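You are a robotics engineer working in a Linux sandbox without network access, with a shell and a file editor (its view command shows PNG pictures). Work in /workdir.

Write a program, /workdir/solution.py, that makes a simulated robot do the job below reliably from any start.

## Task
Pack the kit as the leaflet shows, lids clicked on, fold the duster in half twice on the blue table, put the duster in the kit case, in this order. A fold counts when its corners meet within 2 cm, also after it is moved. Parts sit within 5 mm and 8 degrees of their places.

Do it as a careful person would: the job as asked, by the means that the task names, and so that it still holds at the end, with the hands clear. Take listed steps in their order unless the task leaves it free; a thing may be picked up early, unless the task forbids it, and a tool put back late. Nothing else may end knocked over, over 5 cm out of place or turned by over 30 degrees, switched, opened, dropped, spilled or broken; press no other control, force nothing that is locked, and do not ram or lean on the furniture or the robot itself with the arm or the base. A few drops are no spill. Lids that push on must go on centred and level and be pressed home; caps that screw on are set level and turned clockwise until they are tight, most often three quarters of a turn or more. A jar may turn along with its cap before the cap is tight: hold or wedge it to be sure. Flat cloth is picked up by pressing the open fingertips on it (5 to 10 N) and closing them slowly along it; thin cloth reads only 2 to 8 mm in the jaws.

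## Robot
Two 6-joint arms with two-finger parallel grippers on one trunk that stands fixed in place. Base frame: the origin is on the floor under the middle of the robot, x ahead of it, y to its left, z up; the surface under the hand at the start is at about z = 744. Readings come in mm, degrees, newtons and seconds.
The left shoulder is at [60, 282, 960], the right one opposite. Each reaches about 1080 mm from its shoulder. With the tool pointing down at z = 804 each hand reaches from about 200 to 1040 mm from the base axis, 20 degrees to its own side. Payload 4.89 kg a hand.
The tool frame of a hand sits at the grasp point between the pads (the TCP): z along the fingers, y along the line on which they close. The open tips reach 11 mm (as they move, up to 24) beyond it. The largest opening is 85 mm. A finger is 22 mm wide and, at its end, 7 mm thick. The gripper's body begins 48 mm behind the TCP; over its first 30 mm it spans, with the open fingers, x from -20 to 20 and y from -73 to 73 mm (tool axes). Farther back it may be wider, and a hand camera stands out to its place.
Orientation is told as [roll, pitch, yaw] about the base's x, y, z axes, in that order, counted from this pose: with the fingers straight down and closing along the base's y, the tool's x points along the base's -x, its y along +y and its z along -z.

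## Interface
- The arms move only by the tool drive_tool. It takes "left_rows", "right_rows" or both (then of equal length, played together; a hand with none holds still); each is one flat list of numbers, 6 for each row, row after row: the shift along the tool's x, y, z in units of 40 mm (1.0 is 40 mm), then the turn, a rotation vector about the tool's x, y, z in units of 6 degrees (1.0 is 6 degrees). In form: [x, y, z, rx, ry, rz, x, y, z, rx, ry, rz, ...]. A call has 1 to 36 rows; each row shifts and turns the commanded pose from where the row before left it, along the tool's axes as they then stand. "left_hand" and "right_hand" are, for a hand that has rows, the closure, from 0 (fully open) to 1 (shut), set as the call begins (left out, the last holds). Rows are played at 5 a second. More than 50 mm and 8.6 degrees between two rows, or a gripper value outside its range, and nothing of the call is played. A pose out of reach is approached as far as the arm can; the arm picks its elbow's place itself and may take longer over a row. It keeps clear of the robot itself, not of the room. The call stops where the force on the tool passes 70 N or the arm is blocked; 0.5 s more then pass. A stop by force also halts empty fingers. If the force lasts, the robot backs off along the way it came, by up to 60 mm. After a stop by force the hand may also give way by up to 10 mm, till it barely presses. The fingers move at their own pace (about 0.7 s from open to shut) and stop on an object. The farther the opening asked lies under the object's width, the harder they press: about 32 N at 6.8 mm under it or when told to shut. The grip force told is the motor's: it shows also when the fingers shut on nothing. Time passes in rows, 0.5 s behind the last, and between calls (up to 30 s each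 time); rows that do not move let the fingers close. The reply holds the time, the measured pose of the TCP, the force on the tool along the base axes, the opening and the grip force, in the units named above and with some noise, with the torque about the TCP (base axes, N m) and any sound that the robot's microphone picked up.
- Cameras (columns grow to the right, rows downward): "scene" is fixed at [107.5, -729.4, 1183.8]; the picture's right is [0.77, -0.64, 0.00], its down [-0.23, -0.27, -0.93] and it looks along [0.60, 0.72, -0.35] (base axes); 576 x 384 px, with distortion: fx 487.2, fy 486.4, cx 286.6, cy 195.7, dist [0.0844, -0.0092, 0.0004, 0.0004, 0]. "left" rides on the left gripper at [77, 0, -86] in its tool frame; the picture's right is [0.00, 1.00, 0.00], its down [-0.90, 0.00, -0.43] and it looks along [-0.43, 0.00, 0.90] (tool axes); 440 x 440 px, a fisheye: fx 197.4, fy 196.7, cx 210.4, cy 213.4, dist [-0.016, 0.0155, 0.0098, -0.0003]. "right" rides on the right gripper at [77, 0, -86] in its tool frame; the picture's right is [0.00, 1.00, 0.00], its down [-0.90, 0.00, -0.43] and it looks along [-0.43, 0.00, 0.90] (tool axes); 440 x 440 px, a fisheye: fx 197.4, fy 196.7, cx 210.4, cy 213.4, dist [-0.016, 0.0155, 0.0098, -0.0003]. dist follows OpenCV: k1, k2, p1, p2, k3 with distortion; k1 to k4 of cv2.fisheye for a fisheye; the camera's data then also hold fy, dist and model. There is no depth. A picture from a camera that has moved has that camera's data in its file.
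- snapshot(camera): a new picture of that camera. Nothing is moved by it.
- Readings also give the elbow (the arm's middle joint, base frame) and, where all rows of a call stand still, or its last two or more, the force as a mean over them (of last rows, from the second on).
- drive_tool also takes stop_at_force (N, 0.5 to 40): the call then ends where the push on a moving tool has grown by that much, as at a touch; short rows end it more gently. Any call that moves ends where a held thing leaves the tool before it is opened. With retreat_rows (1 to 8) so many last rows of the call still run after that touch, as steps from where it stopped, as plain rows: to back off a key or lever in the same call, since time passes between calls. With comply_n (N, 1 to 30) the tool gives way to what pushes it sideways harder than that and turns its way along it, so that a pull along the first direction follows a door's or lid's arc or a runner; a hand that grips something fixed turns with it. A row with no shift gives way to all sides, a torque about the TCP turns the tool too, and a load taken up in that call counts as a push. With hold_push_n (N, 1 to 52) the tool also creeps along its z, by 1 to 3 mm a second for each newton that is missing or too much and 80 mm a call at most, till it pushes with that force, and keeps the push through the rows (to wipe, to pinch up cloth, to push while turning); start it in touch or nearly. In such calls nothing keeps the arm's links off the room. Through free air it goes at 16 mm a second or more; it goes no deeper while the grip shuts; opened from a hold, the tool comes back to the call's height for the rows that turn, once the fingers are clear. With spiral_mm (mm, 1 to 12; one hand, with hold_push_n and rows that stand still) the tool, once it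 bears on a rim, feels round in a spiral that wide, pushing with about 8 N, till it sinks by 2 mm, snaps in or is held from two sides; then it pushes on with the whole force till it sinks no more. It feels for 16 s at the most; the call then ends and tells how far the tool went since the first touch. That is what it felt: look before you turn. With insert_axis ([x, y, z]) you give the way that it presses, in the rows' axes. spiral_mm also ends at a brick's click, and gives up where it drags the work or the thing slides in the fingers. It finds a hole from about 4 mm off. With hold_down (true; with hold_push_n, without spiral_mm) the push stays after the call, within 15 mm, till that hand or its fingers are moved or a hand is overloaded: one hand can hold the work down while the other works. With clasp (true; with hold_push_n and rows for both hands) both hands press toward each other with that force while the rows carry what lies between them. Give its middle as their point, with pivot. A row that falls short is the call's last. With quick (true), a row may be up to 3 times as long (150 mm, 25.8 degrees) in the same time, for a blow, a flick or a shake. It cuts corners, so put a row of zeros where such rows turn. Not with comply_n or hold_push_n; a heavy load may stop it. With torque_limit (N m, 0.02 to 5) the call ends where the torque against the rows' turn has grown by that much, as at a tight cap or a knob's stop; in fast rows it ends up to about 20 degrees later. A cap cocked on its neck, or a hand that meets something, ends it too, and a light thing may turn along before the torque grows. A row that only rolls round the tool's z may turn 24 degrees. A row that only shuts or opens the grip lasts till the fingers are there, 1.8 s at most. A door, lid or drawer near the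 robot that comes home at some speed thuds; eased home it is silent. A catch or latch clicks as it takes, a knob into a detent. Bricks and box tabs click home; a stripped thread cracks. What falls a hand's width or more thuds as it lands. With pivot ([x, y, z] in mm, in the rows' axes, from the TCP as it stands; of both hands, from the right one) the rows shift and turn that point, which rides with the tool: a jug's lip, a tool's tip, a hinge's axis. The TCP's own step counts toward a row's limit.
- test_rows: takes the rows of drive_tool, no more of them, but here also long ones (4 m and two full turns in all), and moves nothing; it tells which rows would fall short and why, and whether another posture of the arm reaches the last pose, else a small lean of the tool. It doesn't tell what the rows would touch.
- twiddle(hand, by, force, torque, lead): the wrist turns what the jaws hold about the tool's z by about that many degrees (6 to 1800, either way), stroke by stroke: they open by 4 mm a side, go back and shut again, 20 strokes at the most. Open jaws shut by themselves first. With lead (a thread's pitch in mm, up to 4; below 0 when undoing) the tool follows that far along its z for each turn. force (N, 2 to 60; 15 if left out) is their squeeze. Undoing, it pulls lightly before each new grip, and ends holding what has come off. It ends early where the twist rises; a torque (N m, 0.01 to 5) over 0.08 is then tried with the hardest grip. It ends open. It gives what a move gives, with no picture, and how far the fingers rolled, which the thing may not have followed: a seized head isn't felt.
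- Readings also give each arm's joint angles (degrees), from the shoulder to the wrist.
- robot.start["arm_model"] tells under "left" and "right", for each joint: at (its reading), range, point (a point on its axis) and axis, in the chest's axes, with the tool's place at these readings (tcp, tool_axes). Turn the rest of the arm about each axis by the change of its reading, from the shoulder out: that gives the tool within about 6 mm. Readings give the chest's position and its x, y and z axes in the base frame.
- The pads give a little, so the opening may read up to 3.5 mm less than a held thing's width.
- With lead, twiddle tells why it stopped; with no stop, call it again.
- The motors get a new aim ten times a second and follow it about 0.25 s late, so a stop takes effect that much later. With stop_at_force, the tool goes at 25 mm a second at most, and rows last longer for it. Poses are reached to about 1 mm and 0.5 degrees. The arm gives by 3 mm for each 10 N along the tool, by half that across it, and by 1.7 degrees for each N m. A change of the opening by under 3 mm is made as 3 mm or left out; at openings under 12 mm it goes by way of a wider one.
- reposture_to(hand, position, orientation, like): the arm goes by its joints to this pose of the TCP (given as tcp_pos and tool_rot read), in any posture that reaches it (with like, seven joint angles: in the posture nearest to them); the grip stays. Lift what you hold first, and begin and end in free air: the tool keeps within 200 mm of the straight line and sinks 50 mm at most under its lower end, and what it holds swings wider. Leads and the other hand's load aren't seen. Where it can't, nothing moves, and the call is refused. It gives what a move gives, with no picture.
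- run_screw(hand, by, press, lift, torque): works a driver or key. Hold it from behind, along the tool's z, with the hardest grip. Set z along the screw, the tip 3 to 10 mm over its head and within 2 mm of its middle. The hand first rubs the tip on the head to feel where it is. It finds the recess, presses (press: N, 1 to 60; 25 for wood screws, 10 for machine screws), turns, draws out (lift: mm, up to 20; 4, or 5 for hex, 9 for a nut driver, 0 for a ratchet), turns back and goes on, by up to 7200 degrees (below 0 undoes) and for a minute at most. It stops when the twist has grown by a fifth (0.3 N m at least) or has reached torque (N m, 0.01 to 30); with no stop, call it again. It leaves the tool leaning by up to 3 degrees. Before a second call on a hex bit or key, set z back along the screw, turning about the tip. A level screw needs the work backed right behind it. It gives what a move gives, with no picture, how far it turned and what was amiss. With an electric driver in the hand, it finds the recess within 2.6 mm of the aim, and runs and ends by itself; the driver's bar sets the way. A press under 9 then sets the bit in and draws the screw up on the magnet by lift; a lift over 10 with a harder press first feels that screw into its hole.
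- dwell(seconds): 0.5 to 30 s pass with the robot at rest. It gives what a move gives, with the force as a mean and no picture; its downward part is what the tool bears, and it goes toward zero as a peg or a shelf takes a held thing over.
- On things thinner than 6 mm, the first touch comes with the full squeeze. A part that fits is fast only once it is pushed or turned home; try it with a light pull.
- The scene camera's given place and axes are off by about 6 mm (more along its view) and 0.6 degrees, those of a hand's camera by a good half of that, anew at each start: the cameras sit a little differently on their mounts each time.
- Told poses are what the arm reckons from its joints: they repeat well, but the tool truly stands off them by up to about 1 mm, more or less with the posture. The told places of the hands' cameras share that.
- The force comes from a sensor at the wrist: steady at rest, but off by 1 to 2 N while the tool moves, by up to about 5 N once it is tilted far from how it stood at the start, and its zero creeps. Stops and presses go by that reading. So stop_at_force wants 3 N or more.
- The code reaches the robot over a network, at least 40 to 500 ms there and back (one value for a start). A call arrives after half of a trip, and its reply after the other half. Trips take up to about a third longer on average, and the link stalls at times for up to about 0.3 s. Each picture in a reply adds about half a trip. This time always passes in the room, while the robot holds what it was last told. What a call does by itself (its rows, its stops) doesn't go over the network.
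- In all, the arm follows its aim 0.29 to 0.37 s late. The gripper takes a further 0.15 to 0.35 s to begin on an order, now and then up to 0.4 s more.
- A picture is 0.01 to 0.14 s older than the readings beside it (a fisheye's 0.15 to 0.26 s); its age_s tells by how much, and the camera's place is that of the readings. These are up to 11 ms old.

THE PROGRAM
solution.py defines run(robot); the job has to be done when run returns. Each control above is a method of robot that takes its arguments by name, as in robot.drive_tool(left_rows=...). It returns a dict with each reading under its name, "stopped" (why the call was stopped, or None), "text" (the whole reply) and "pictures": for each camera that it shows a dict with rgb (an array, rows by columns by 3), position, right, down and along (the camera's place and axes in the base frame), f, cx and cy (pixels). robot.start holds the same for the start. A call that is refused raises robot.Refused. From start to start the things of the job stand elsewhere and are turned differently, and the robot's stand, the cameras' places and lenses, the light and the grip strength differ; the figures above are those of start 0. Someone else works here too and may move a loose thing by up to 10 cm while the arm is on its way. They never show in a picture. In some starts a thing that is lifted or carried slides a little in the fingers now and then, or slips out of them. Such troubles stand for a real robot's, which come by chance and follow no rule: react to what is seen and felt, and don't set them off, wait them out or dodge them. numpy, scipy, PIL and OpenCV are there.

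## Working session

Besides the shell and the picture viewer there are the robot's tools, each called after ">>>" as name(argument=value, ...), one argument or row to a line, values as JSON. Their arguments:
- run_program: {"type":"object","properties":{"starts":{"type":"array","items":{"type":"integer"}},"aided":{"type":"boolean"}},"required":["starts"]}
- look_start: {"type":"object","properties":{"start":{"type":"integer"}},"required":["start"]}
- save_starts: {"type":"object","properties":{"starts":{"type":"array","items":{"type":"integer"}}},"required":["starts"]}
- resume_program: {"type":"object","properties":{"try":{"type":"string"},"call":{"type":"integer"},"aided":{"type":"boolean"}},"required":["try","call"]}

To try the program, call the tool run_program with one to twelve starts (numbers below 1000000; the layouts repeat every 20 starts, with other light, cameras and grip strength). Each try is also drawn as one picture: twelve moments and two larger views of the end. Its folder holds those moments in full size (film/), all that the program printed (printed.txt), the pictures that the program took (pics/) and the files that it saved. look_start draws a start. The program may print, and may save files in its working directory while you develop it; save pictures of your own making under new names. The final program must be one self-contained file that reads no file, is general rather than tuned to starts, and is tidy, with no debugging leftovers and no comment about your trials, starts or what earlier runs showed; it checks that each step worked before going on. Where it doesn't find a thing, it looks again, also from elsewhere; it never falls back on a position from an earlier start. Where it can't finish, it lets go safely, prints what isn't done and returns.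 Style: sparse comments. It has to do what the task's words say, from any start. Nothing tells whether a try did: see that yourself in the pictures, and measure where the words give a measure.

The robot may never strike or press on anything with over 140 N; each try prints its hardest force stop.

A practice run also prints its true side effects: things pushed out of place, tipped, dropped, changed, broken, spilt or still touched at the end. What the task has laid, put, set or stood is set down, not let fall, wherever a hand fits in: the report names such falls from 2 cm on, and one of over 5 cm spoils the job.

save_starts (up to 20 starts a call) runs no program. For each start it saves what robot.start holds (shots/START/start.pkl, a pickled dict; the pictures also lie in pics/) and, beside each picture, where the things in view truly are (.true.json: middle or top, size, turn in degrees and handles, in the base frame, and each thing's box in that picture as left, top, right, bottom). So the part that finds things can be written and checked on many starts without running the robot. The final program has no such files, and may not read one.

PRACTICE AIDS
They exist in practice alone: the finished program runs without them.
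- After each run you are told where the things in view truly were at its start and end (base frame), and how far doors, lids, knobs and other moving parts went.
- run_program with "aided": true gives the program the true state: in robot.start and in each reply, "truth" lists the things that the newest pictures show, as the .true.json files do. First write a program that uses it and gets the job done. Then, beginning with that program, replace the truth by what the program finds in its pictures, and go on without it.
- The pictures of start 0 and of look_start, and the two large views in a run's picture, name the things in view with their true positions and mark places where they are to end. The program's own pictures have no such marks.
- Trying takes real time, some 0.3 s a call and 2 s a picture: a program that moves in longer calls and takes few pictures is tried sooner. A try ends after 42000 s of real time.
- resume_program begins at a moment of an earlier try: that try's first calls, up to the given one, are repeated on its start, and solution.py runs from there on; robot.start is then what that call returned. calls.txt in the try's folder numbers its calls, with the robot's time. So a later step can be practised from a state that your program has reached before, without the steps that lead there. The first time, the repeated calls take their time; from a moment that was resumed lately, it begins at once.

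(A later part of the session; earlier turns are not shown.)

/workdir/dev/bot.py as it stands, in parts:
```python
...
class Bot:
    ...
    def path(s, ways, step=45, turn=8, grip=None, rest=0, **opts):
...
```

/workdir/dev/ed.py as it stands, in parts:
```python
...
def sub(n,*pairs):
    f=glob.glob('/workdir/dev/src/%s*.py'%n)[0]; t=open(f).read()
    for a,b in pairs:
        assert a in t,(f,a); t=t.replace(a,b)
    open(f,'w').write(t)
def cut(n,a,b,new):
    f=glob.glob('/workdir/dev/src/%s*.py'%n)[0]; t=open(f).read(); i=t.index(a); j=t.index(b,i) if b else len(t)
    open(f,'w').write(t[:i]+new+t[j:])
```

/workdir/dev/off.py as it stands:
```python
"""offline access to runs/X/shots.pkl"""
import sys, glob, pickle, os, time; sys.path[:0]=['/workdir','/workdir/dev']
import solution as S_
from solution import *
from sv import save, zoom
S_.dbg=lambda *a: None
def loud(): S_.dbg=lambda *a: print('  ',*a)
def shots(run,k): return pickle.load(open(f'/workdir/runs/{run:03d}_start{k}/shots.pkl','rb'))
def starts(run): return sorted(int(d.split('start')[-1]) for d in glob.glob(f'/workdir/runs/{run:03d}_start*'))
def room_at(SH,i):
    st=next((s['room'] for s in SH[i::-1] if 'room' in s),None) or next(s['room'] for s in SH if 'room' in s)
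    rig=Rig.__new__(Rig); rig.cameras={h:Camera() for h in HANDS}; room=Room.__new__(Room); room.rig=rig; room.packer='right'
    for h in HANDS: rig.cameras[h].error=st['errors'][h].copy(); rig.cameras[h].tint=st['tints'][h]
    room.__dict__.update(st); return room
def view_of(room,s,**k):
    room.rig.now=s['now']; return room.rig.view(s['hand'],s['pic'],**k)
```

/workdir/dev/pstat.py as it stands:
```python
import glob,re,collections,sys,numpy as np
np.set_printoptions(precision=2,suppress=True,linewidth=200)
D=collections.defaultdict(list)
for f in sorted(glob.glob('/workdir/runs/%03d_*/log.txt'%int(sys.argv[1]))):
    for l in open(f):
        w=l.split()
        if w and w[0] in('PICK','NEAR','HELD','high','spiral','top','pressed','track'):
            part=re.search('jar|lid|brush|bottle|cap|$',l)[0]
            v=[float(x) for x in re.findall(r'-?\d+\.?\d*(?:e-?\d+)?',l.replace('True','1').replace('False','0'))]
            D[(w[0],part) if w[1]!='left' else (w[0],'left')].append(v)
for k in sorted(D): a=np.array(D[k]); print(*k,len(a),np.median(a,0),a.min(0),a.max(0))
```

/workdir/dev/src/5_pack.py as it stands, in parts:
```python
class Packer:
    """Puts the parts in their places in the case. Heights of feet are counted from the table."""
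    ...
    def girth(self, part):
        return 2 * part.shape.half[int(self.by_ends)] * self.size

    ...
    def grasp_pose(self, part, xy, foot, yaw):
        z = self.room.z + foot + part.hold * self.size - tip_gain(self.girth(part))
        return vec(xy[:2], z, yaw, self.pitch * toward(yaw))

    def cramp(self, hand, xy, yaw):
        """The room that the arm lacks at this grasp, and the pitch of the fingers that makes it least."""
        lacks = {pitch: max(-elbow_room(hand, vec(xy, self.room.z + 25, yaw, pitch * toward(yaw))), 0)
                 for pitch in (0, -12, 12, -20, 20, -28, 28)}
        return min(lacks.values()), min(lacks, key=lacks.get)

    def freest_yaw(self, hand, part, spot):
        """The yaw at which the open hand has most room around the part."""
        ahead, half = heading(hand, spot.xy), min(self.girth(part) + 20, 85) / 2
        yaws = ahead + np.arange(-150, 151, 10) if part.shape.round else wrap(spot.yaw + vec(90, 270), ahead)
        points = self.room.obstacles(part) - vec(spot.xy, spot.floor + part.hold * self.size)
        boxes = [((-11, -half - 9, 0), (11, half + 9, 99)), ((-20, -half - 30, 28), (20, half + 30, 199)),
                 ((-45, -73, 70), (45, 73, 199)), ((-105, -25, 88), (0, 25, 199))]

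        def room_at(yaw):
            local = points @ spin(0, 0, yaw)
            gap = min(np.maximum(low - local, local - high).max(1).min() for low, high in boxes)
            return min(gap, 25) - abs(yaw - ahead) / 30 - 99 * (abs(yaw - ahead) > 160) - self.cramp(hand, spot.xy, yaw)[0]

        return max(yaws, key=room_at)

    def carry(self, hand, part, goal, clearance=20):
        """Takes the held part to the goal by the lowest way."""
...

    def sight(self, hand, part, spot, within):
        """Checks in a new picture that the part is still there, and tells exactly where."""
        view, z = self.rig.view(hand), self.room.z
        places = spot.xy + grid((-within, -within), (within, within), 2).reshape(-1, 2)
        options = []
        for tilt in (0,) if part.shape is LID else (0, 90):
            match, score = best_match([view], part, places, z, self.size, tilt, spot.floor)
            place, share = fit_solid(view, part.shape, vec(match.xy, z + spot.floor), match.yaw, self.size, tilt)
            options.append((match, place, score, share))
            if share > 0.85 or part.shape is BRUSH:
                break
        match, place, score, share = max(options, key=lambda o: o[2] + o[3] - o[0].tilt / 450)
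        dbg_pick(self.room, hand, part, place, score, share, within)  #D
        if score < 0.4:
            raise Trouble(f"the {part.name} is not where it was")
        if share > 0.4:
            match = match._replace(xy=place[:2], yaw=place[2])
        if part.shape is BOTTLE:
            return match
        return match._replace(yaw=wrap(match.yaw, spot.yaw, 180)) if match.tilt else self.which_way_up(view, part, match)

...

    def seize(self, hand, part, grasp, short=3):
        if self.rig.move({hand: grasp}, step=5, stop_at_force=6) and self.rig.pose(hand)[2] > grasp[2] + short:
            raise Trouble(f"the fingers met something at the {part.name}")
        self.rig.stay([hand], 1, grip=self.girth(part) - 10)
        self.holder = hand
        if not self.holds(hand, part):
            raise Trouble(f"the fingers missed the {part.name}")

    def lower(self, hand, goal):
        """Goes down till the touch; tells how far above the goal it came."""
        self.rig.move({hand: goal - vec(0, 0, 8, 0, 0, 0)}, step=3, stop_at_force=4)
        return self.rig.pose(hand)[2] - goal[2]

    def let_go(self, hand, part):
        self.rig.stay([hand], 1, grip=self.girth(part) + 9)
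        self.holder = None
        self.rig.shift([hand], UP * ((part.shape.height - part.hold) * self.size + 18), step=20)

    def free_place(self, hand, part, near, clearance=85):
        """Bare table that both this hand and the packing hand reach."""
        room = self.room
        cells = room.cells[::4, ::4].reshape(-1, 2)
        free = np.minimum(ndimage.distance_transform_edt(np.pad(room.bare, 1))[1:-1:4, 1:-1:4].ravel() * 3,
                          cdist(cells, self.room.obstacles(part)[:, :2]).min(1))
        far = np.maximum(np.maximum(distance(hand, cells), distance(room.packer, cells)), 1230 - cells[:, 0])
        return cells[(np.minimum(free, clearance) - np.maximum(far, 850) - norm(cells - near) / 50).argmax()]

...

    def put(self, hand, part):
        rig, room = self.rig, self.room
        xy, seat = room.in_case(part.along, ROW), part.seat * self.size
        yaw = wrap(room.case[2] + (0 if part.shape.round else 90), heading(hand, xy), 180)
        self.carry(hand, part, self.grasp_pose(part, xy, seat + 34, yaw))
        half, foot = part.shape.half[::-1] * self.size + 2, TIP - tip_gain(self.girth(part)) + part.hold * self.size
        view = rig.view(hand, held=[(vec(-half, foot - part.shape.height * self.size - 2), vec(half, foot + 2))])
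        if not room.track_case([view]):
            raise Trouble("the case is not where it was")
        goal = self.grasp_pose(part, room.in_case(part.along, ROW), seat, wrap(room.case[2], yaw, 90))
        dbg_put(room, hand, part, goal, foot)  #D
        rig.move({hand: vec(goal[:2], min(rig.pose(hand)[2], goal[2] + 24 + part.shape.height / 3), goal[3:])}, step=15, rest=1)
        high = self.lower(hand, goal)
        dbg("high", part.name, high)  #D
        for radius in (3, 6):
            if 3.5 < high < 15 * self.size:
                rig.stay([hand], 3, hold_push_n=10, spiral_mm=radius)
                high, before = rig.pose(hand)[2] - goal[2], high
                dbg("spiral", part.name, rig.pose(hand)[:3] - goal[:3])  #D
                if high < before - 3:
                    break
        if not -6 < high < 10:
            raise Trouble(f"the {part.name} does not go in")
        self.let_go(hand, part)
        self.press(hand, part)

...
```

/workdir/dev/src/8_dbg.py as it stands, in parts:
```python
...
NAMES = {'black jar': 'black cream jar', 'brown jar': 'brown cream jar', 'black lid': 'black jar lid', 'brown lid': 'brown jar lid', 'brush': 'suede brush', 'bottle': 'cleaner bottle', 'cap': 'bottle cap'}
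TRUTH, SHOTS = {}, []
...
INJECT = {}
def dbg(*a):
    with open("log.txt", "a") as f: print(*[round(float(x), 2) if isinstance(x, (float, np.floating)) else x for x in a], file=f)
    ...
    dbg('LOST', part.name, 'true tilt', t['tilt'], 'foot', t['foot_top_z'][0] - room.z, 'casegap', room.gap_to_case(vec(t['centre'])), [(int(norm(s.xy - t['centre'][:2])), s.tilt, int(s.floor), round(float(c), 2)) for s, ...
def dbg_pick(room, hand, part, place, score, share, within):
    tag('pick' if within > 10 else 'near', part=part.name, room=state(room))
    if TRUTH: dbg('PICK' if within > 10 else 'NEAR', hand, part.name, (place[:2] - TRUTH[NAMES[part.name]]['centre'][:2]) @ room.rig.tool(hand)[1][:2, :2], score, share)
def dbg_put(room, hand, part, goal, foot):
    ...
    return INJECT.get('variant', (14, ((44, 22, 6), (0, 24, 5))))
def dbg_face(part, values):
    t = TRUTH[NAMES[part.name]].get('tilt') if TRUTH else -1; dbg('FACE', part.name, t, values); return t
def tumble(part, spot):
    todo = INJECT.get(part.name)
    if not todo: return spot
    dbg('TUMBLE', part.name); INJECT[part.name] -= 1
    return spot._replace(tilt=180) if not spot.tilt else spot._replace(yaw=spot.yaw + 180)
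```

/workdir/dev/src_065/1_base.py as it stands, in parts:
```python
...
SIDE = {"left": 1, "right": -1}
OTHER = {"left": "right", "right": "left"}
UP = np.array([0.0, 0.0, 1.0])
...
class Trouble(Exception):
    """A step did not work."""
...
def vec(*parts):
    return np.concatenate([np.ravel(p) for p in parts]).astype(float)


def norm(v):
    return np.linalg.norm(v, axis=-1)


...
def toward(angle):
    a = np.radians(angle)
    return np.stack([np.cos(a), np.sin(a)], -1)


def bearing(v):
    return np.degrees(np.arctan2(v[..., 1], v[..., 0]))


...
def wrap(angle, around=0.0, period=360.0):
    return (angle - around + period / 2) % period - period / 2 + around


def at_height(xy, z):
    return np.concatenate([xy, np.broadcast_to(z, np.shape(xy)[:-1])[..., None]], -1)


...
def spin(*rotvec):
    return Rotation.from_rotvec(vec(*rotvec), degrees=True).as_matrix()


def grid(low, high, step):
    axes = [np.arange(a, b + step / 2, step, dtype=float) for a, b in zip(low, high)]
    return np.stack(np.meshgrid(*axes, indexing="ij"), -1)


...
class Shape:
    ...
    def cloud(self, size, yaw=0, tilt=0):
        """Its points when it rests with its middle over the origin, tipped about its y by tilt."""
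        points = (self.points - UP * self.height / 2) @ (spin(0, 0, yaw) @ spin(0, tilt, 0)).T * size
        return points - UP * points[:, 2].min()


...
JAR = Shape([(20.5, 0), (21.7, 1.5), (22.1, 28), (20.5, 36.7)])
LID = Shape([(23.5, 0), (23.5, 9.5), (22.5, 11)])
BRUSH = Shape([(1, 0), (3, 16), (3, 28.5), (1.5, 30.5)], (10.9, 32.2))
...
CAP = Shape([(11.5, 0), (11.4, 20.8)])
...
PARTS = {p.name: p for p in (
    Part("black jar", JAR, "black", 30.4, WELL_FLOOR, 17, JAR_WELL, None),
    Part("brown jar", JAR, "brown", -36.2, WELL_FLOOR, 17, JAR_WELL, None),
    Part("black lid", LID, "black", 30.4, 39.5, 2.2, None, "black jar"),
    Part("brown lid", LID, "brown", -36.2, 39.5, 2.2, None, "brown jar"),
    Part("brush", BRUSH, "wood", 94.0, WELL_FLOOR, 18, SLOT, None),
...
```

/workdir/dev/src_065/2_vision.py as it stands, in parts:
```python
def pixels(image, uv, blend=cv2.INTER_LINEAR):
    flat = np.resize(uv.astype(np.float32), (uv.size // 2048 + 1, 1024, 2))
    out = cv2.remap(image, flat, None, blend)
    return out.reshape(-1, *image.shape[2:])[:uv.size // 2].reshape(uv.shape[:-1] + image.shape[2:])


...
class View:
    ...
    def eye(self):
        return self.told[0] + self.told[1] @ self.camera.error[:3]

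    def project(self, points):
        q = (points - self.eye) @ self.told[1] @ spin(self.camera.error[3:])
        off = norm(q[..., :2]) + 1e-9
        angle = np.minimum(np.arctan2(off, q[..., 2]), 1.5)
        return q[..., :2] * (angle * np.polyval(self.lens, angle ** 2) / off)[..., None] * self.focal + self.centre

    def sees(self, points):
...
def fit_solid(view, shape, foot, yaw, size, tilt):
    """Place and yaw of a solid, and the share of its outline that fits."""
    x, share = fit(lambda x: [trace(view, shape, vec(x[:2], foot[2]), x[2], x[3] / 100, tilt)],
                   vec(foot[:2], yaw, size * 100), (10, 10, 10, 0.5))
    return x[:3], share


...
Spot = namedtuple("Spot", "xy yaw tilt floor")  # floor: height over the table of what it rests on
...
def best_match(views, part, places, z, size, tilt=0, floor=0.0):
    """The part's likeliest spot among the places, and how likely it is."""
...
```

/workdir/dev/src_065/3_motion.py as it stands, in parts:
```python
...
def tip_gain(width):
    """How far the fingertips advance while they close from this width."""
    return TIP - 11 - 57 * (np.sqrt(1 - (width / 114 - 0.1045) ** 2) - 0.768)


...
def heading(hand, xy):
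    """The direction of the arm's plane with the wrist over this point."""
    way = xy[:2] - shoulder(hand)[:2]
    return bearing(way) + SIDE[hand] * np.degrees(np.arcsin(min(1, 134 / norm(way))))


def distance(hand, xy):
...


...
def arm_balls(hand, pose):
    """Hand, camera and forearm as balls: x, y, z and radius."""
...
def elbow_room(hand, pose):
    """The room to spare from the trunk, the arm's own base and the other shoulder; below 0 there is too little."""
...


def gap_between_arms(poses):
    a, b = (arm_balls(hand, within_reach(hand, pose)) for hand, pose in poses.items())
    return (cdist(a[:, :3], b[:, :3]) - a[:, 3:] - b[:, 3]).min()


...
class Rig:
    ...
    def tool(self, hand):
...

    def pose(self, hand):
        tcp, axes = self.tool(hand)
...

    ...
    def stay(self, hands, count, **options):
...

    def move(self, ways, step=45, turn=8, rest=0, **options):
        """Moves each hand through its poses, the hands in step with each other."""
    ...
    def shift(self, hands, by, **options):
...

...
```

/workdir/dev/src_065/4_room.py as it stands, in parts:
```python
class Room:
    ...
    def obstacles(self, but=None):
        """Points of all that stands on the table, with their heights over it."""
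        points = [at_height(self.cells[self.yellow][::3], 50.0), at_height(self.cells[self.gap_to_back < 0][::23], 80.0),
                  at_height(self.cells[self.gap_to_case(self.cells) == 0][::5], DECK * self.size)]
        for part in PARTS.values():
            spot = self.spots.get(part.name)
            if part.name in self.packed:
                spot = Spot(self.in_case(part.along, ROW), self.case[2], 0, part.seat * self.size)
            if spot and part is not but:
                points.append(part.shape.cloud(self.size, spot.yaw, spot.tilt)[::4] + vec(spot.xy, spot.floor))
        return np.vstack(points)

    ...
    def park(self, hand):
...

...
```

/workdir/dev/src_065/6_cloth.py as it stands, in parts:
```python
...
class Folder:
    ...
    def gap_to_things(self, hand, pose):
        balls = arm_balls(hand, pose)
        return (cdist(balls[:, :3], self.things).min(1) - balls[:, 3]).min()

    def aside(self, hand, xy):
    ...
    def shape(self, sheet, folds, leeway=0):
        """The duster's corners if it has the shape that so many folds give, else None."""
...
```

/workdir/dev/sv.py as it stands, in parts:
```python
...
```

```bash
cd /workdir; cat > /tmp/v.py <<'EOF'
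import sys; sys.path.insert(0,'/workdir/dev')
from off import *
rows={}
for k in starts(66):
    SH=shots(66,k)
    for i,s in enumerate(SH):
        if s['tag']=='pick' and s['part'] in ('black jar','brown jar','brush','black lid'):
            t=s['T'][NAMES[s['part']]]; tilt=int(round(t['tilt']/90)*90)
            key=(s['part'],tilt)
            if tilt==90 and s['part']!='brush': continue
            if len(rows.setdefault(key,[]))>=3: continue
            room=room_at(SH,i); v=view_of(room,s); u=v.project(vec(t['centre'])).astype(int)
            if u.min()<42 or u.max()>398: continue
            rows[key].append(cv2.resize(v.rgb[u[1]-42:u[1]+42,u[0]-42:u[0]+42],None,fx=2,fy=2,interpolation=cv2.INTER_CUBIC))
ims=[]
for key in sorted(rows):
    r=rows[key]+[np.zeros((168,168,3))]*(3-len(rows[key])); ims.append(np.vstack(r)); print(key)
cv2.imwrite('/tmp/m.png',np.clip(np.hstack(ims)*1.3,0,255).astype(np.uint8)[...,::-1])
EOF
python3 /tmp/v.py
```

```text
('black jar', 0)
('black jar', 180)
('black lid', 0)
('black lid', 180)
('brown jar', 0)
('brown jar', 180)
('brush', 0)
('brush', 90)
('brush', 180)
```

View /tmp/m.png

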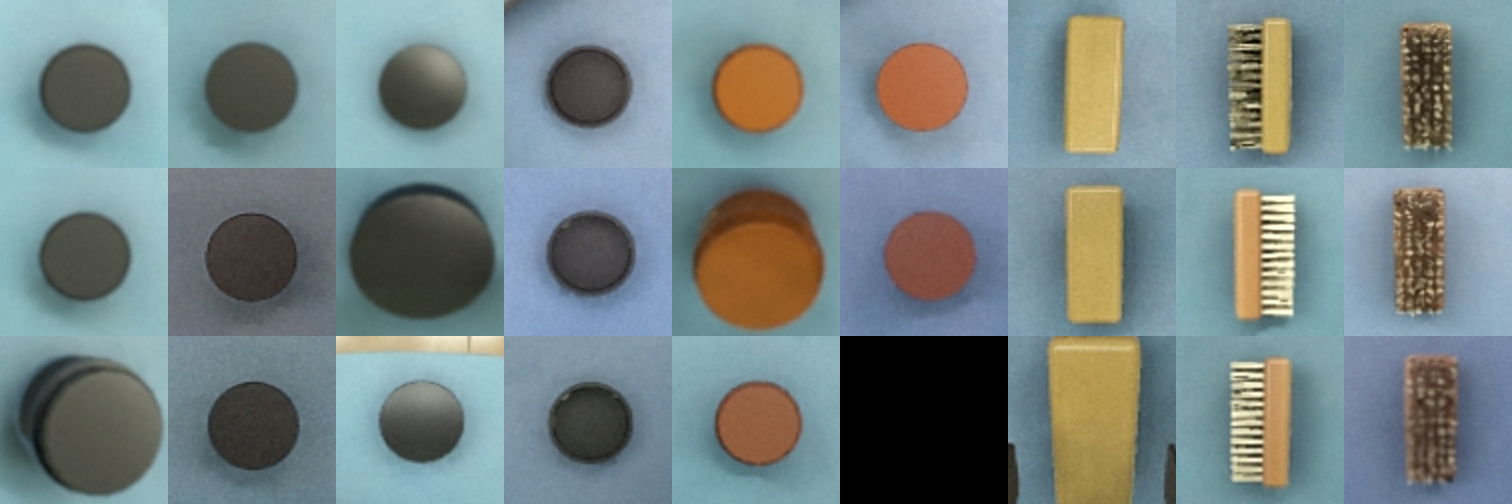

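```bash
cd /workdir; cat > /tmp/v.py <<'EOF'
import sys; sys.path.insert(0,'/workdir/dev')
from off import *
import collections
D=collections.defaultdict(list)
for run in (46,57,62,63,65,66):
  for k in starts(run):
    try: SH=shots(run,k)
    except Exception: continue
    for i,s in enumerate(SH):
        if s['tag'] in('pick','near') and s['part']!='bottle':
            t=s['T'][NAMES[s['part']]]; tilt=int(round(t['tilt']/90)*90); part=PARTS[s['part']]
            if t['tilt']==116: continue
            room=room_at(SH,i); v=view_of(room,s); xy=vec(t['centre'][:2]); sz=room.size
            far=norm(v.eye-t['centre'])>170
            if not v.sees(vec(t['centre'])[None])[0] or norm(v.eye[:2]-xy)>110 or abs(t['foot_top_z'][0]-room.z)>11: continue
            if tilt==90 and part.shape is JAR:
                m,_=best_match([v],part,xy+grid((-6,-6),(6,6),2).reshape(-1,2),room.z,sz,90)
                print('lying jar',k,[ (round(m.yaw+d),round(fit_solid(v,JAR,vec(m.xy,room.z),m.yaw+d,sz,90)[1],2)) for d in (0,180)], round(bearing(-v.tool[1][:2,0])))
                continue
            if part.shape is JAR or tilt==90 and part.shape is CAP: continue
            if part.shape is BRUSH:
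                m,_=best_match([v],part,xy+grid((-6,-6),(6,6),2).reshape(-1,2),room.z,sz,0); yaw=m.yaw; xy=m.xy
            else: yaw=0
            p,sh=fit_solid(v,part.shape,vec(xy,room.z),yaw,sz,0)
            if sh>0.4: xy,yaw=p[:2],p[2]
            top,half=room.z+part.shape.height*sz,part.shape.half*sz
            if part.shape is BRUSH:
                lines = grid((-0.55, -0.8), (0.55, 0.8), 0.022)[[0, -1]] * half @ spin(0, 0, yaw)[:2, :2].T
                light = pixels(v.light, v.project(at_height(xy + lines, top)))
                r=(light - ndimage.gaussian_filter1d(light, 6)); f=vec(np.sort(r.std(1)),np.sort(np.median(abs(r),1)))*10
            else:
                R=np.arange(0.3,0.97,0.03); rings=R[:,None,None]*half*toward(np.arange(0,360,10))
                L=pixels(v.light,v.project(at_height(xy+rings,top))); m=np.median(L,1)
                val=L[15:20].min(0)
                f=vec(np.quantile(L[5]-val,0.2), np.median(L[5]-val), np.median(L[20:22].max(0)-val), np.median(2*L[9]-L[1]-val), m[19]-m[0])
            D[(s['part'].split()[-1],tilt,'far' if far else 'near')].append(f)
for k in sorted(D): a=np.array(D[k]); print(k,len(a),a.min(0),np.quantile(a,.98,0),a.max(0))
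EOF
time python3 /tmp/v.py
```

```text
lying jar 201 [(315, np.float64(0.69)), (495, np.float64(0.69))] 37
lying jar 201 [(315, np.float64(0.77)), (495, np.float64(0.77))] 37
lying jar 202 [(60, np.float64(0.79)), (240, np.float64(0.85))] -32
lying jar 202 [(45, np.float64(0.81)), (225, np.float64(0.85))] -26
lying jar 204 [(75, np.float64(0.69)), (255, np.float64(0.77))] -15
lying jar 204 [(255, np.float64(0.88)), (435, np.float64(0.88))] -15
lying jar 205 [(105, np.float64(0.88)), (285, np.float64(0.94))] 66
lying jar 205 [(285, np.float64(0.77)), (465, np.float64(0.79))] 66
lying jar 207 [(105, np.float64(0.79)), (285, np.float64(0.83))] 17
lying jar 207 [(105, np.float64(0.71)), (285, np.float64(0.71))] 17
lying jar 208 [(255, np.float64(0.75)), (435, np.float64(0.77))] -23
lying jar 208 [(240, np.float64(0.83)), (420, np.float64(0.85))] -23
('brush', 0, 'far') 129 [0.01 0.02 0.01 0.01] [0.09 0.11 0.06 0.07] [0.1  0.12 0.07 0.08]
('brush', 0, 'near') 121 [0.05 0.06 0.03 0.03] [0.16 0.2  0.11 0.12] [0.47 0.59 0.15 0.19]
('brush', 90, 'far') 19 [0.02 0.87 0.02 0.65] [0.07 2.24 0.05 1.76] [0.08 2.33 0.05 1.9 ]
('brush', 90, 'near') 1 [0.14 1.85 0.08 1.12] [0.14 1.85 0.08 1.12] [0.14 1.85 0.08 1.12]
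('brush', 180, 'far') 4 [0.69 0.82 0.42 0.67] [1.15 1.31 0.7  0.98] [1.17 1.31 0.7  0.99]
('cap', 0, 'far') 110 [-0.    0.01 -0.04  0.01 -0.08] [ 0.05  0.07 -0.02  0.07 -0.01] [ 0.06  0.08 -0.02  0.08 -0.01]
('cap', 0, 'near') 102 [-0.03 -0.01 -0.03 -0.01 -0.05] [0.01 0.04 0.   0.03 0.01] [0.02 0.04 0.01 0.04 0.02]
('cap', 180, 'far') 12 [-0.96 -0.71  0.12 -0.49  0.56] [-0.57 -0.44  0.2  -0.37  0.9 ] [-0.55 -0.43  0.2  -0.37  0.9 ]
('cap', 180, 'near') 7 [-0.41 -0.32  0.23 -0.32  0.52] [-0.35 -0.27  0.3  -0.24  0.62] [-0.34 -0.27  0.3  -0.23  0.62]
('lid', 0, 'far') 186 [-0.22 -0.03 -0.01 -0.02 -0.09] [-0.04  0.04  0.09  0.03  0.03] [-0.03  0.06  0.13  0.04  0.09]
('lid', 0, 'near') 174 [-0.16 -0.05 -0.01 -0.04 -0.15] [0.04 0.1  0.09 0.05 0.08] [0.07 0.14 0.12 0.08 0.09]
('lid', 180, 'far') 14 [ 0.15  0.2   0.1   0.07 -0.29] [ 0.24  0.31  0.31  0.16 -0.2 ] [ 0.24  0.31  0.31  0.17 -0.19]
real	0m35.393s
user	0m29.904s
sys	0m2.048s
```

```bash
cd /workdir; cat > /tmp/v.py <<'EOF'
import sys; sys.path.insert(0,'/workdir/dev')
from off import *
ims=[]
for k in starts(66):
    SH=shots(66,k)
    for i,s in enumerate(SH):
        if s['tag']=='pick' and 'jar' in s['part']:
            t=s['T'][NAMES[s['part']]]; part=PARTS[s['part']]
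            if abs(t['tilt']-90)>20: continue
            room=room_at(SH,i); v=view_of(room,s); u=v.project(vec(t['centre'])).astype(int); sz=room.size
            m,_=best_match([v],part,vec(t['centre'][:2])+grid((-6,-6),(6,6),2).reshape(-1,2),room.z,sz,90)
            p,sh=fit_solid(v,JAR,vec(m.xy,room.z),m.yaw,sz,90)
            G=grid((-26,-28),(26,28),0.25); z=22.1+np.sqrt(np.maximum(22.1**2-G[...,1]**2,0))
            ims.append(pixels(v.rgb,v.project(at_height(p[:2]+G@spin(0,0,p[2])[:2,:2].T*sz,room.z+z*sz)),cv2.INTER_CUBIC))
            G=grid((-15,-9),(15,9),1); L=pixels(v.light,v.project(at_height(p[:2]+G@spin(0,0,p[2])[:2,:2].T*sz,room.z+43*sz))).mean(1)
            print(k,round(p[2]),np.ptp(L[:10]).round(2),np.ptp(L[-10:]).round(2))
cv2.imwrite('/tmp/m.png',np.clip(np.vstack([np.hstack(ims[:6]),np.hstack(ims[6:12])])*1.3,0,255).astype(np.uint8)[...,::-1])
EOF
python3 /tmp/v.py
```

```text
201 307 0.18 0.14
201 307 0.07 0.12
202 59 0.03 0.04
202 40 0.03 0.11
204 75 0.7 0.12
204 256 0.07 0.12
205 107 0.05 0.03
205 287 0.04 0.01
207 108 0.07 0.15
207 108 0.12 0.41
208 248 0.17 0.04
208 246 0.05 0.04
```

View /tmp/m.png

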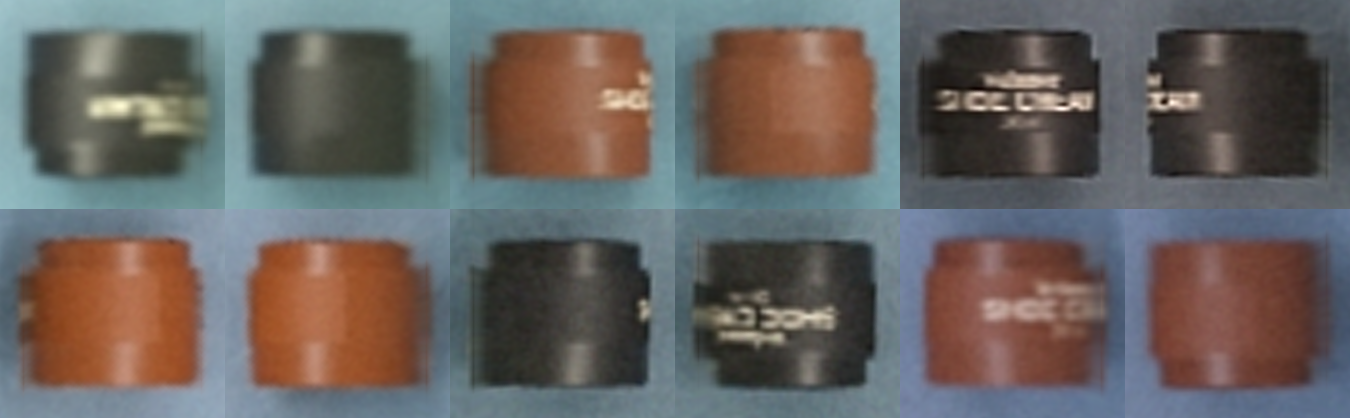

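```bash
cd /workdir/dev; cat ed.py; cp -r src src_066; cat > /tmp/e.py <<'EOF'
import sys; sys.path.insert(0,'/workdir/dev')
from ed import *
cut('5','    def sight(self','    def seize(self','''    def sight(self, view, part, spot, within):
        """Checks in a new picture that the part is still there, and tells exactly where."""
        z, places, options = self.room.z, spot.xy + grid((-within, -within), (within, within), 2).reshape(-1, 2), []
        for tilt in (0,) if part.shape in (LID, BRUSH) else (0, 90):
            match, score = best_match([view], part, places, z, self.size, tilt, spot.floor)
            place, share = fit_solid(view, part.shape, vec(match.xy, z + spot.floor), match.yaw, self.size, tilt)
            options.append((match, place, score, share))
            if share > 0.85:
                break
        match, place, score, share = max(options, key=lambda o: o[2] + o[3] - o[0].tilt / 450)
        dbg_pick(self.room, view, part, place, score, share, within)  #D
        if score < 0.4:
            raise Trouble(f"the {part.name} is not where it was")
        return match._replace(xy=place[:2], yaw=place[2]) if share > 0.4 else match

    def which_way_up(self, view, part, spot, last_yaw):
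        """Reads from bristles, a neck or a hollow what a part's outline does not tell."""
        def sample(image, local, height):
            return pixels(image, view.project(at_height(local, height) @ spin(0, 0, spot.yaw).T * self.size
                                              + vec(spot.xy, self.room.z + spot.floor)))

        half, height = part.shape.half, part.shape.height
        if part.shape is BRUSH:
            light = sample(view.light, grid((-0.55, -0.8), (0.55, 0.8), 0.022)[[0, -1]] * half, height)
            bristles = np.median(abs(light - ndimage.gaussian_filter1d(light, 6)), 1) > 0.028
            return spot._replace(yaw=spot.yaw + 180 * bristles[1], tilt=90 * bristles.sum())
        if part.shape is JAR and spot.tilt:
            flanks = grid((0.34 * height, half[1] - 5), (0.43 * height, half[1] + 3), 0.5)
            neck = sum(end * sample(view.blue, flanks * (end, side), half[0]).sum() for end in (-1, 1) for side in (-1, 1))
            return spot._replace(yaw=spot.yaw + 180 * (neck < 0))
        if part.shape is CAP and spot.tilt:
            return spot._replace(yaw=wrap(spot.yaw, last_yaw, 180))
        if part.on:
            light = sample(view.light, np.multiply.outer(vec(45, 75, 79, 83, 87) / 100, half * toward(np.arange(0, 360, 10))),
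                           height)
            dip = np.quantile(light[0] - light[1:].min(0), 0.2)
            return spot._replace(tilt=180 * (dip > 0.1 if part.shape is LID else dip < -0.25))
        return spot

    def come_over(self, hand, part):
        """Takes the open hand over the part; tells how it lies and the yaw at which to grasp it."""
        rig, room = self.rig, self.room
        spot, here, self.by_ends = room.spots[part.name], rig.pose(hand), False
        yaw = self.freest_yaw(hand, part, spot)
        self.pitch = self.cramp(hand, spot.xy, yaw)[1]
        over = vec(spot.xy + 60 * toward(yaw), room.z + 125 * self.size, yaw, self.pitch * toward(yaw))
        rig.move({hand: [vec(here[:2], max(here[2], over[2]), here[3:]), over]}, grip=self.girth(part) + 20, rest=1)
        view = rig.view(hand)
        spot = room.spots[part.name] = self.which_way_up(view, part, self.sight(view, part, spot, 20), spot.yaw)
        spot = room.spots[part.name] = tumble(part, spot)  #D
        if part.shape.round and spot.tilt != 90:
            return spot, yaw
        return spot, wrap(spot.yaw + (0 if part.shape.round else 90), yaw, 180)

    def pick(self, hand, part):
        """Grasps the part from above; one that has fallen over is first taken to a roomy place and stood up."""
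        rig, room = self.rig, self.room
        room.park(OTHER[hand])
        for turn in range(7):
            spot, yaw = self.come_over(hand, part)
            if spot.tilt and turn:
                self.turn_over(hand, part, spot, yaw if spot.tilt == 180 and part.shape.round else spot.yaw + 180)
                continue
            held = part._replace(hold=min(part.hold, 0.55 * part.shape.half[0])) if spot.tilt else part
            grasp = self.grasp_pose(held, spot.xy, spot.floor, yaw)
            top = room.z + spot.floor + part.shape.cloud(self.size, 0, spot.tilt)[:, 2].max()
            rig.move({hand: [vec(grasp[:2], z, grasp[3:]) for z in (rig.pose(hand)[2], top + 10)]}, step=35, rest=1)
            if norm(self.sight(rig.view(hand), part, spot, 14).xy - spot.xy) > 10 + spot.floor:
                raise Trouble(f"the {part.name} has been moved")
            self.seize(hand, part, grasp)
            if not spot.tilt:
                return
            self.set_down(hand, held, 28, self.sideways(hand, part, 13)[:2])
        raise Trouble(f"the {part.name} could not be stood up")

''')
cut('5','    def free_place(self','    def put(self','''    def free_places(self, hand, part, spare=0):
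        """Bare table that both this hand and the packing hand reach, the best places first."""
        room = self.room
        cells = room.cells[::4, ::4].reshape(-1, 2)
        free = np.minimum(ndimage.distance_transform_edt(np.pad(room.bare, 1))[1:-1:4, 1:-1:4].ravel() * 3,
                          cdist(cells, self.room.obstacles(part)[:, :2]).min(1))
        far = np.maximum(np.maximum(distance(hand, cells), distance(room.packer, cells)), 1230 - cells[:, 0])
        merit = np.minimum(free - spare, 85) - np.maximum(far + spare, 850) - norm(cells - self.rig.pose(hand)[:2]) / 50
        return cells[np.argsort(-merit)]

    def set_down(self, hand, part, clearance=20, xy=None):
        spot, before = self.room.spots[part.name], self.rig.pose(hand)[3]
        xy = self.free_places(hand, part)[0] if xy is None else xy
        yaw = (heading(hand, xy) + heading(self.room.packer, xy)) / 2
        self.carry(hand, part, self.grasp_pose(part, xy, 0, yaw), clearance)
        self.lower(hand, self.grasp_pose(part, xy, 0, yaw))
        self.let_go(hand, part)
        self.room.spots[part.name] = Spot(xy, yaw + (spot.yaw - before if spot.tilt else 90), spot.tilt, 0.0)

    def leaning(self, part, xy, height, yaw, lean):
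        """The pose that has the fingertips at this place when they hold the part."""
        down, ahead = tip_gain(self.girth(part)) * toward(lean)
        return vec(xy + ahead * toward(yaw), self.room.z + height - down, yaw, lean * toward(yaw))

    def sideways(self, hand, part, height):
        """A pose with room for the arm in which the fingers lie nearly level; more so for a lid, which has to tip over."""
        things, lean = self.room.obstacles(part) + UP * self.room.z, -73 if part.shape is LID else -60
        poses = [self.leaning(part, xy, height, heading(hand, xy) + 90 * SIDE[hand], lean)
                 for xy in self.free_places(hand, part, 60)[:600:8]]
        return max(poses, key=lambda pose: min(gap_to(things, hand, pose), elbow_room(hand, pose), 20))

    def turn_over(self, hand, part, spot, yaw):
        """Sets a fallen part down on the side that faces this way."""
        rig, ahead, further = self.rig, heading(hand, spot.xy), 13 * (part.shape is LID)
        length, _, height = np.ptp(part.shape.cloud(self.size, 0, spot.tilt), axis=0)
        yaw, hold = np.clip(wrap(yaw, ahead), ahead - 168, ahead + 168), max(0.4 * length, 13)
        self.by_ends, up = True, vec(UP, 0, 0, 0)
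        grasp = self.leaning(part, spot.xy + toward(yaw) * (length / 2 - hold), spot.floor + max(0.35 * height, 9), yaw,
                             30 + further)
        rig.move({hand: [grasp + 120 * up, grasp + 60 * up]}, grip=self.girth(part) + 20, rest=1)
        self.seize(hand, part, grasp, short=12)
        goal = self.sideways(hand, part, hold)
        lift = up * (30 if norm(goal[:2] - grasp[:2]) < 100 else 130)
        rig.move({hand: [grasp + lift, goal + lift, goal + 20 * up]}, step=25)
        self.lower(hand, goal - 10 * up)
        rig.stay([hand], 1, grip=self.girth(part) + 20)
        self.holder = None
        rig.shift([hand], -70 * rig.tool(hand)[1][:, 2] + 15 * UP, step=15)
        rig.move({hand: [rig.pose(hand) + 120 * up, vec(goal[:2], self.room.z + 200, goal[3], 0, 0)]})
        xy = goal[:2] + (8 + further + 0.9 * tip_gain(self.girth(part))) * toward(goal[3])
        self.room.spots[part.name] = Spot(xy, goal[3] + 180, 0 if further else spot.tilt - 90, 0.0)

''')
sub('5',('''        yaws = ahead + np.arange(-150, 151, 10) if part.shape.round else wrap(spot.yaw + vec(90, 270), ahead)
''','''        yaws = wrap(spot.yaw + vec(0, 180) + (0 if part.shape.round else 90), ahead)
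        if part.shape.round and spot.tilt != 90:
            yaws = ahead + np.arange(-150, 151, 10)
'''))
sub('3',('''def gap_between_arms(''','''def gap_to(points, hand, pose):
    balls = arm_balls(hand, pose)
    return (cdist(balls[:, :3], points).min(1) - balls[:, 3]).min()


def gap_between_arms('''))
sub('6',('''        balls = arm_balls(hand, pose)
        return (cdist(balls[:, :3], self.things).min(1) - balls[:, 3]).min()
''','''        return gap_to(self.things, hand, pose)
'''))
sub('4',('if spot and part is not but:','if spot and not (but and but.name == part.name):'))
sub('8',('def dbg_pick(room, hand,','def dbg_pick(room, view,'),("'NEAR', hand, part.name","'NEAR', 'left' if view.camera is room.rig.cameras['left'] else 'right', part.name"),("@ room.rig.tool(hand)[1][:2, :2], score","@ view.tool[1][:2, :2], score"))
cut('8','def dbg_face','    dbg(\'TUMBLE\'','''def tumble(part, spot):
    import sys
    dbg('FACE', part.name, TRUTH[NAMES[part.name]].get('tilt') if TRUTH else -1, spot.tilt)
    todo = INJECT.get(part.name)
    if not todo: return spot
    if not sys._getframe(2).f_locals['turn']: return spot._replace(tilt=spot.tilt or 180)
''')
EOF
python3 /tmp/e.py; tail -12 src/8_dbg.py; python3 build.py exp; cat > /tmp/v.py <<'EOF'
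import sys; sys.path.insert(0,'/workdir/dev')
from off import *
for k in starts(66):
    SH=shots(66,k)
    for i,s in enumerate(SH):
        if s['tag']=='pick' and 'jar' in s['part']:
            t=s['T'][NAMES[s['part']]]; part=PARTS[s['part']]
            if abs(t['tilt']-90)>20: continue
            room=room_at(SH,i); v=view_of(room,s); P=Packer(room)
            sp=P.sight(v,part,Spot(vec(t['centre'][:2]),0,0,0),6); print(k,sp.tilt,round(sp.yaw),round(P.which_way_up(v,part,sp,0).yaw-sp.yaw),end='; ')
EOF
python3 /tmp/v.py
```

```text
import glob
def sub(n,*pairs):
    f=glob.glob('/workdir/dev/src/%s*.py'%n)[0]; t=open(f).read()
    for a,b in pairs:
        assert a in t,(f,a); t=t.replace(a,b)
    open(f,'w').write(t)
def cut(n,a,b,new):
    f=glob.glob('/workdir/dev/src/%s*.py'%n)[0]; t=open(f).read(); i=t.index(a); j=t.index(b,i) if b else len(t)
    open(f,'w').write(t[:i]+new+t[j:])
    for s in SH[2:8]: rig.now = s['now']; vs.append(rig.view(s['hand'], s['pic']))
    room.find_parts(vs); rig.now = robot.start; TRUTH.update(T); return room
def variant():
    return INJECT.get('variant', (14, ((44, 22, 6), (0, 24, 5))))
def tumble(part, spot):
    import sys
    dbg('FACE', part.name, TRUTH[NAMES[part.name]].get('tilt') if TRUTH else -1, spot.tilt)
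    todo = INJECT.get(part.name)
    if not todo: return spot
    if not sys._getframe(2).f_locals['turn']: return spot._replace(tilt=spot.tilt or 180)
    dbg('TUMBLE', part.name); INJECT[part.name] -= 1
    return spot._replace(tilt=180) if not spot.tilt else spot._replace(yaw=spot.yaw + 180)
1819 lines
201 90 307 0; 201 90 307 180; 202 90 59 180; 202 90 40 180; 204 90 75 180; 204 90 256 180; 205 90 107 180; 205 90 287 180; 207 90 108 180; 207 90 108 0; 208 90 248 180; 208 90 246 0; 
```

```bash
cd /workdir; cat runs/0{46,57,62,63,65,66}_*/log.txt | grep '^pressed' | awk '{print $2=="cap"?"cap":"lid", $2=="cap"?$3:$4, $NF}' | sort | uniq -c; grep -h '^pressed.*False' runs/0{46,57,62,63,65,66}_*/log.txt; python3 dev/pstat.py 66 | grep -E '^(pressed|top|high)'; f=runs/066_start202/log.txt; n=$(grep -n 'cap is not home' $f | cut -d: -f1); sed -n "$((n-16)),$((n))p" $f | grep -v '^    ' | cut -c1-130
```

```text
      3 cap 35 False
     64 cap 35 True
      3 cap 52 False
      4 lid 35 False
    135 lid 35 True
      4 lid 52 False
pressed cap 35 [ 1.37 -0.16 -0.67] False
pressed cap 52 [ 1.96 -0.09 -0.87] False
pressed brown lid 35 [ 1.59  0.44 -1.47] False
pressed brown lid 52 [ 2.08  0.4  -1.67] False
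pressed brown lid 35 [ 1.13 -0.03 -0.51] False
pressed brown lid 52 [ 1.47 -0.13 -0.71] False
pressed cap 35 [ 1.84  0.95 -0.95] False
pressed cap 52 [ 2.53  1.52 -1.25] False
pressed cap 35 [ 1.86  0.63 -1.08] False
pressed cap 52 [ 2.63  0.79 -1.18] False
pressed black lid 35 [ 0.87 -0.28 -1.42] False
pressed black lid 52 [ 1.39 -0.4  -1.62] False
pressed black lid 35 [ 2.22 -0.4  -3.09] False
pressed black lid 52 [ 4.09 -0.52 -3.29] False
high bottle 13 [-0.44] [-1.6] [11.83]
high brush 11 [-0.33] [-0.96] [6.96]
high cap 12 [5.42] [1.26] [6.17]
high jar 24 [-0.3] [-1.52] [3.35]
high lid 23 [4.81] [0.38] [8.66]
pressed cap 11 [35.    1.61 -0.18 -0.65  1.  ] [35.    0.58 -1.1  -1.14  1.  ] [35.    2.37  0.71  0.42  1.  ]
pressed lid 24 [35.    1.14  0.05 -1.32  1.  ] [35.    0.04 -0.73 -3.29  0.  ] [52.    4.09  0.73 -0.5   1.  ]
top bottle 12 [-0.29] [-0.82] [0.53]
top brush 11 [-0.81] [-1.67] [0.1]
top cap 12 [1.46] [0.56] [4.89]
top jar 24 [-0.35] [-1.49] [0.49]
top lid 23 [0.54] [-1.39] [1.6]
high cap 5.45
spiral cap [-0.65 -1.87  4.95]
spiral cap [ 3.18 -7.36  5.05]
top cap 4.89
TROUBLE cap the cap is not home
```

```bash
cd /workdir; grep -E '^(SHEET|SHAPE|FLAT|WIDTH|TROUBLE|PLAN)' runs/065_start124/log.txt | sed -n 1,45p | cut -c1-210; python3 - <<'EOF'
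import cv2,numpy as np
ims=[cv2.imread('/workdir/runs/065_start124/top%02d.png'%i)[40:420,40:420] for i in range(5,9)]
cv2.imwrite('/tmp/m.png',np.hstack(ims+[cv2.imread('/workdir/runs/065_start124/top09.png')[40:420,40:420]]))
EOF
```

```text
TROUBLE brush stopped in row 13 (right hand): the held thing left the tool; the commanded pose is now the measured one
SHEET 0 True 22051 [[290, 297, 8], [355, 253, 2], [323, 194, 22], [414, 355, 2]] 10:78 20:108 21:69 30:137 31:117 32:185 0.26
SHAPE 0 [185.64 144.78 143.02 159.87] [0.31 0.72 0.45 0.63] [32.08 31.65  0.82  0.36] [174.41 175.86] None
PLAN draw [927.39 285.2  739.45  -5.56   0.     0.  ] 
SHEET 1 True 37609 [[137, 252, 2], [148, 111, 19], [177, 193, 11], [156, 427, 2]] 10:142 20:72 21:87 30:176 31:316 32:235 0.44
SHAPE 0 [168.69 301.41 136.59 332.06] [0.46 0.36 0.43 0.77] [58.51 42.16 42.83 11.08] [158.85 325.65] None
PLAN spread [ 661.67  335.19  739.45 -101.94   -0.35   -1.66] [620.67 141.29 739.45  78.06   0.35   1.66] 87.37
SHEET 2 True 52745 [[171, 116, 2], [198, 81, 2], [300, 226, 2], [62, 337, 2]] 10:43 20:169 21:177 30:246 31:289 32:262 0.59
SHAPE 0 [270.67 244.42 278.07 229.7 ] [0.46 0.99 1.01 0.19] [102.7   15.52   2.51   9.47] [244.26 278.58] None
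PLAN spread [597.74 244.01 739.45 -22.72   5.53  -2.32] [807.57 156.15 739.45 157.28  12.91  -5.41] 38.74
SHEET 3 True 84928 [[98, 368, 7], [82, 79, 6], [369, 68, 2], [373, 342, 2]] 10:289 20:404 21:287 30:276 31:391 32:273 0.97
SHAPE 0 [291.76 284.72 294.34 294.67] [1.01 0.99 0.92 1.02] [4.24 3.84 7.04 4.8 ] [297.7  298.85] None
FLAT [ 4. -1.  4.  8.] [5. 3. 8. 5.] z [6. 2. 2. 7.] off [ 3.  2. 19.  5.]
SHEET 4 True 84933 [[134, 399, 7], [115, 110, 6], [405, 98, 2], [406, 370, 2]] 10:290 20:405 21:289 30:274 31:390 32:272 0.97
SHAPE 0 [292.52 289.51 290.69 293.66] [1.01 0.98 0.93 1.01] [ 3.91  4.12 10.37  3.76] [297.73 298.32] None
FLAT [ 4. -1.  9.  7.] [ 4.  3. 11.  4.] z [6. 2. 2. 7.] off [ 3.  2. 22.  3.]
PLAN spread [932.19  91.79 739.45   3.6    5.99   0.38] [678.75  75.86 739.45   3.6    5.99   0.38] 41.3
SHEET 5 True 85769 [[82, 59, 6], [366, 51, 2], [381, 343, 2], [92, 348, 2]] 10:284 20:411 21:292 30:288 31:404 32:288 0.98
SHAPE 0 [289.21 292.46 296.99 294.4 ] [0.97 0.98 1.02 1.02] [4.48 6.36 6.85 6.79] [298.11 298.42] None
FLAT [ 7. -6. -1.  7.] [5. 4. 4. 6.] z [6. 2. 2. 2.] off [4. 5. 9. 4.]
PLAN fold [758.36 277.54 739.45 -86.23   0.    -0.  ] [775.81  12.71 739.45  93.77  -0.     0.  ] 145.4
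WIDTH [2.4, 2.4]
SHEET 6 True 43815 [[62, 50, 10], [58, 53, 2], [59, 348, 2], [77, 331, 4]] 10:9 20:297 21:294 30:281 31:279 32:24 0.52
SHAPE 1 [147.24 295.22 148.33 298.83] [1.02 1.01 1.   1.01] [4.56 1.78 1.47 5.45] [151.43 300.62] 293.27
PLAN fold [721.68 139.05 739.45   6.46 -17.42  -1.97] [625.05 128.1  739.45   6.46  17.42   1.97] 33.37
WIDTH [3.6, 4.4]
SHEET 7 True 22626 [[20, 165, 2], [14, 173, 4], [12, 173, 6], [36, 181, 7]] 10:10 20:12 21:2 30:23 31:23 32:25 0.27
SHAPE 2 [151.18 148.66 151.75 150.99] [1.01 1.02 0.99 1.  ] [4.02 2.61 4.02 2.46] [151.88 152.83] 293.27
SHEET 8 True 22603 [[-18, 188, -1], [-24, 197, 2], [-26, 197, 5], [-2, 205, 7]] 10:11 20:13 21:3 30:24 31:23 32:25 0.26
SHAPE 2 [152.09 149.52 149.23 151.04] [1.   1.01 1.   1.01] [3.98 2.95 2.71 1.41] [152.31 153.68] 293.27
PLAN stow [529.1  120.95   0.   111.88] 
WIDTH [6.4]
SHEET 9 True 22194 [[126, -77, 6], [128, -68, 9], [128, -68, 12], [149, -77, 12]] 10:9 20:10 21:3 30:23 31:23 32:23 0.27
SHAPE 2 [147.39 151.05 147.57 151.16] [1.01 1.   1.01 1.01] [3.62 2.96 2.29 6.16] [149.11 152.52] 293.27
TROUBLE duster DONE
SHEET 10 True 22075 [[126, -77, 6], [128, -68, 9], [128, -68, 12], [149, -77, 12]] 10:9 20:10 21:3 30:23 31:23 32:23 0.27
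SHAPE 0 [147.03 150.57 147.62 150.51] [0.99 1.   1.01 1.02] [3.75 3.73 1.98 6.96] [148.82 151.88] 293.27
PLAN draw [ 729.19 -147.48  764.07   61.59    0.      0.  ] 
SHEET 11 True 54365 [[180, 224, 3], [260, 396, 7], [32, 221, 2], [152, 55, 2]] 10:189 20:147 21:287 30:171 31:357 32:204 0.62
SHAPE 0 [237.88 277.51 254.6  291.28] [0.54 0.23 0.23 0.65] [10.59 23.88 88.13 23.75] [248.39 310.89] 293.27
PLAN spread [ 783.15  175.13  739.45 -109.14   -2.4    -6.9 ] [736.39  40.37 739.45  70.86   2.4    6.9 ] 90.48
TROUBLE duster the fingers missed the duster
SHEET 12 True 53315 [[178, 203, 8], [263, 388, 6], [31, 220, 2], [146, 61, 2]] 10:203 20:148 21:285 30:146 31:347 32:196 0.62
SHAPE 0 [247.49 267.31 276.5  259.43] [0.32 0.28 0.49 0.66] [19.47 96.93 10.74 37.91] [265.16 282.66] 293.27
PLAN spread [ 773.23  301.28  739.45 -148.66  -15.19   -9.25] [692.31 252.   739.45  31.34  15.19   9.25] 59.6
```

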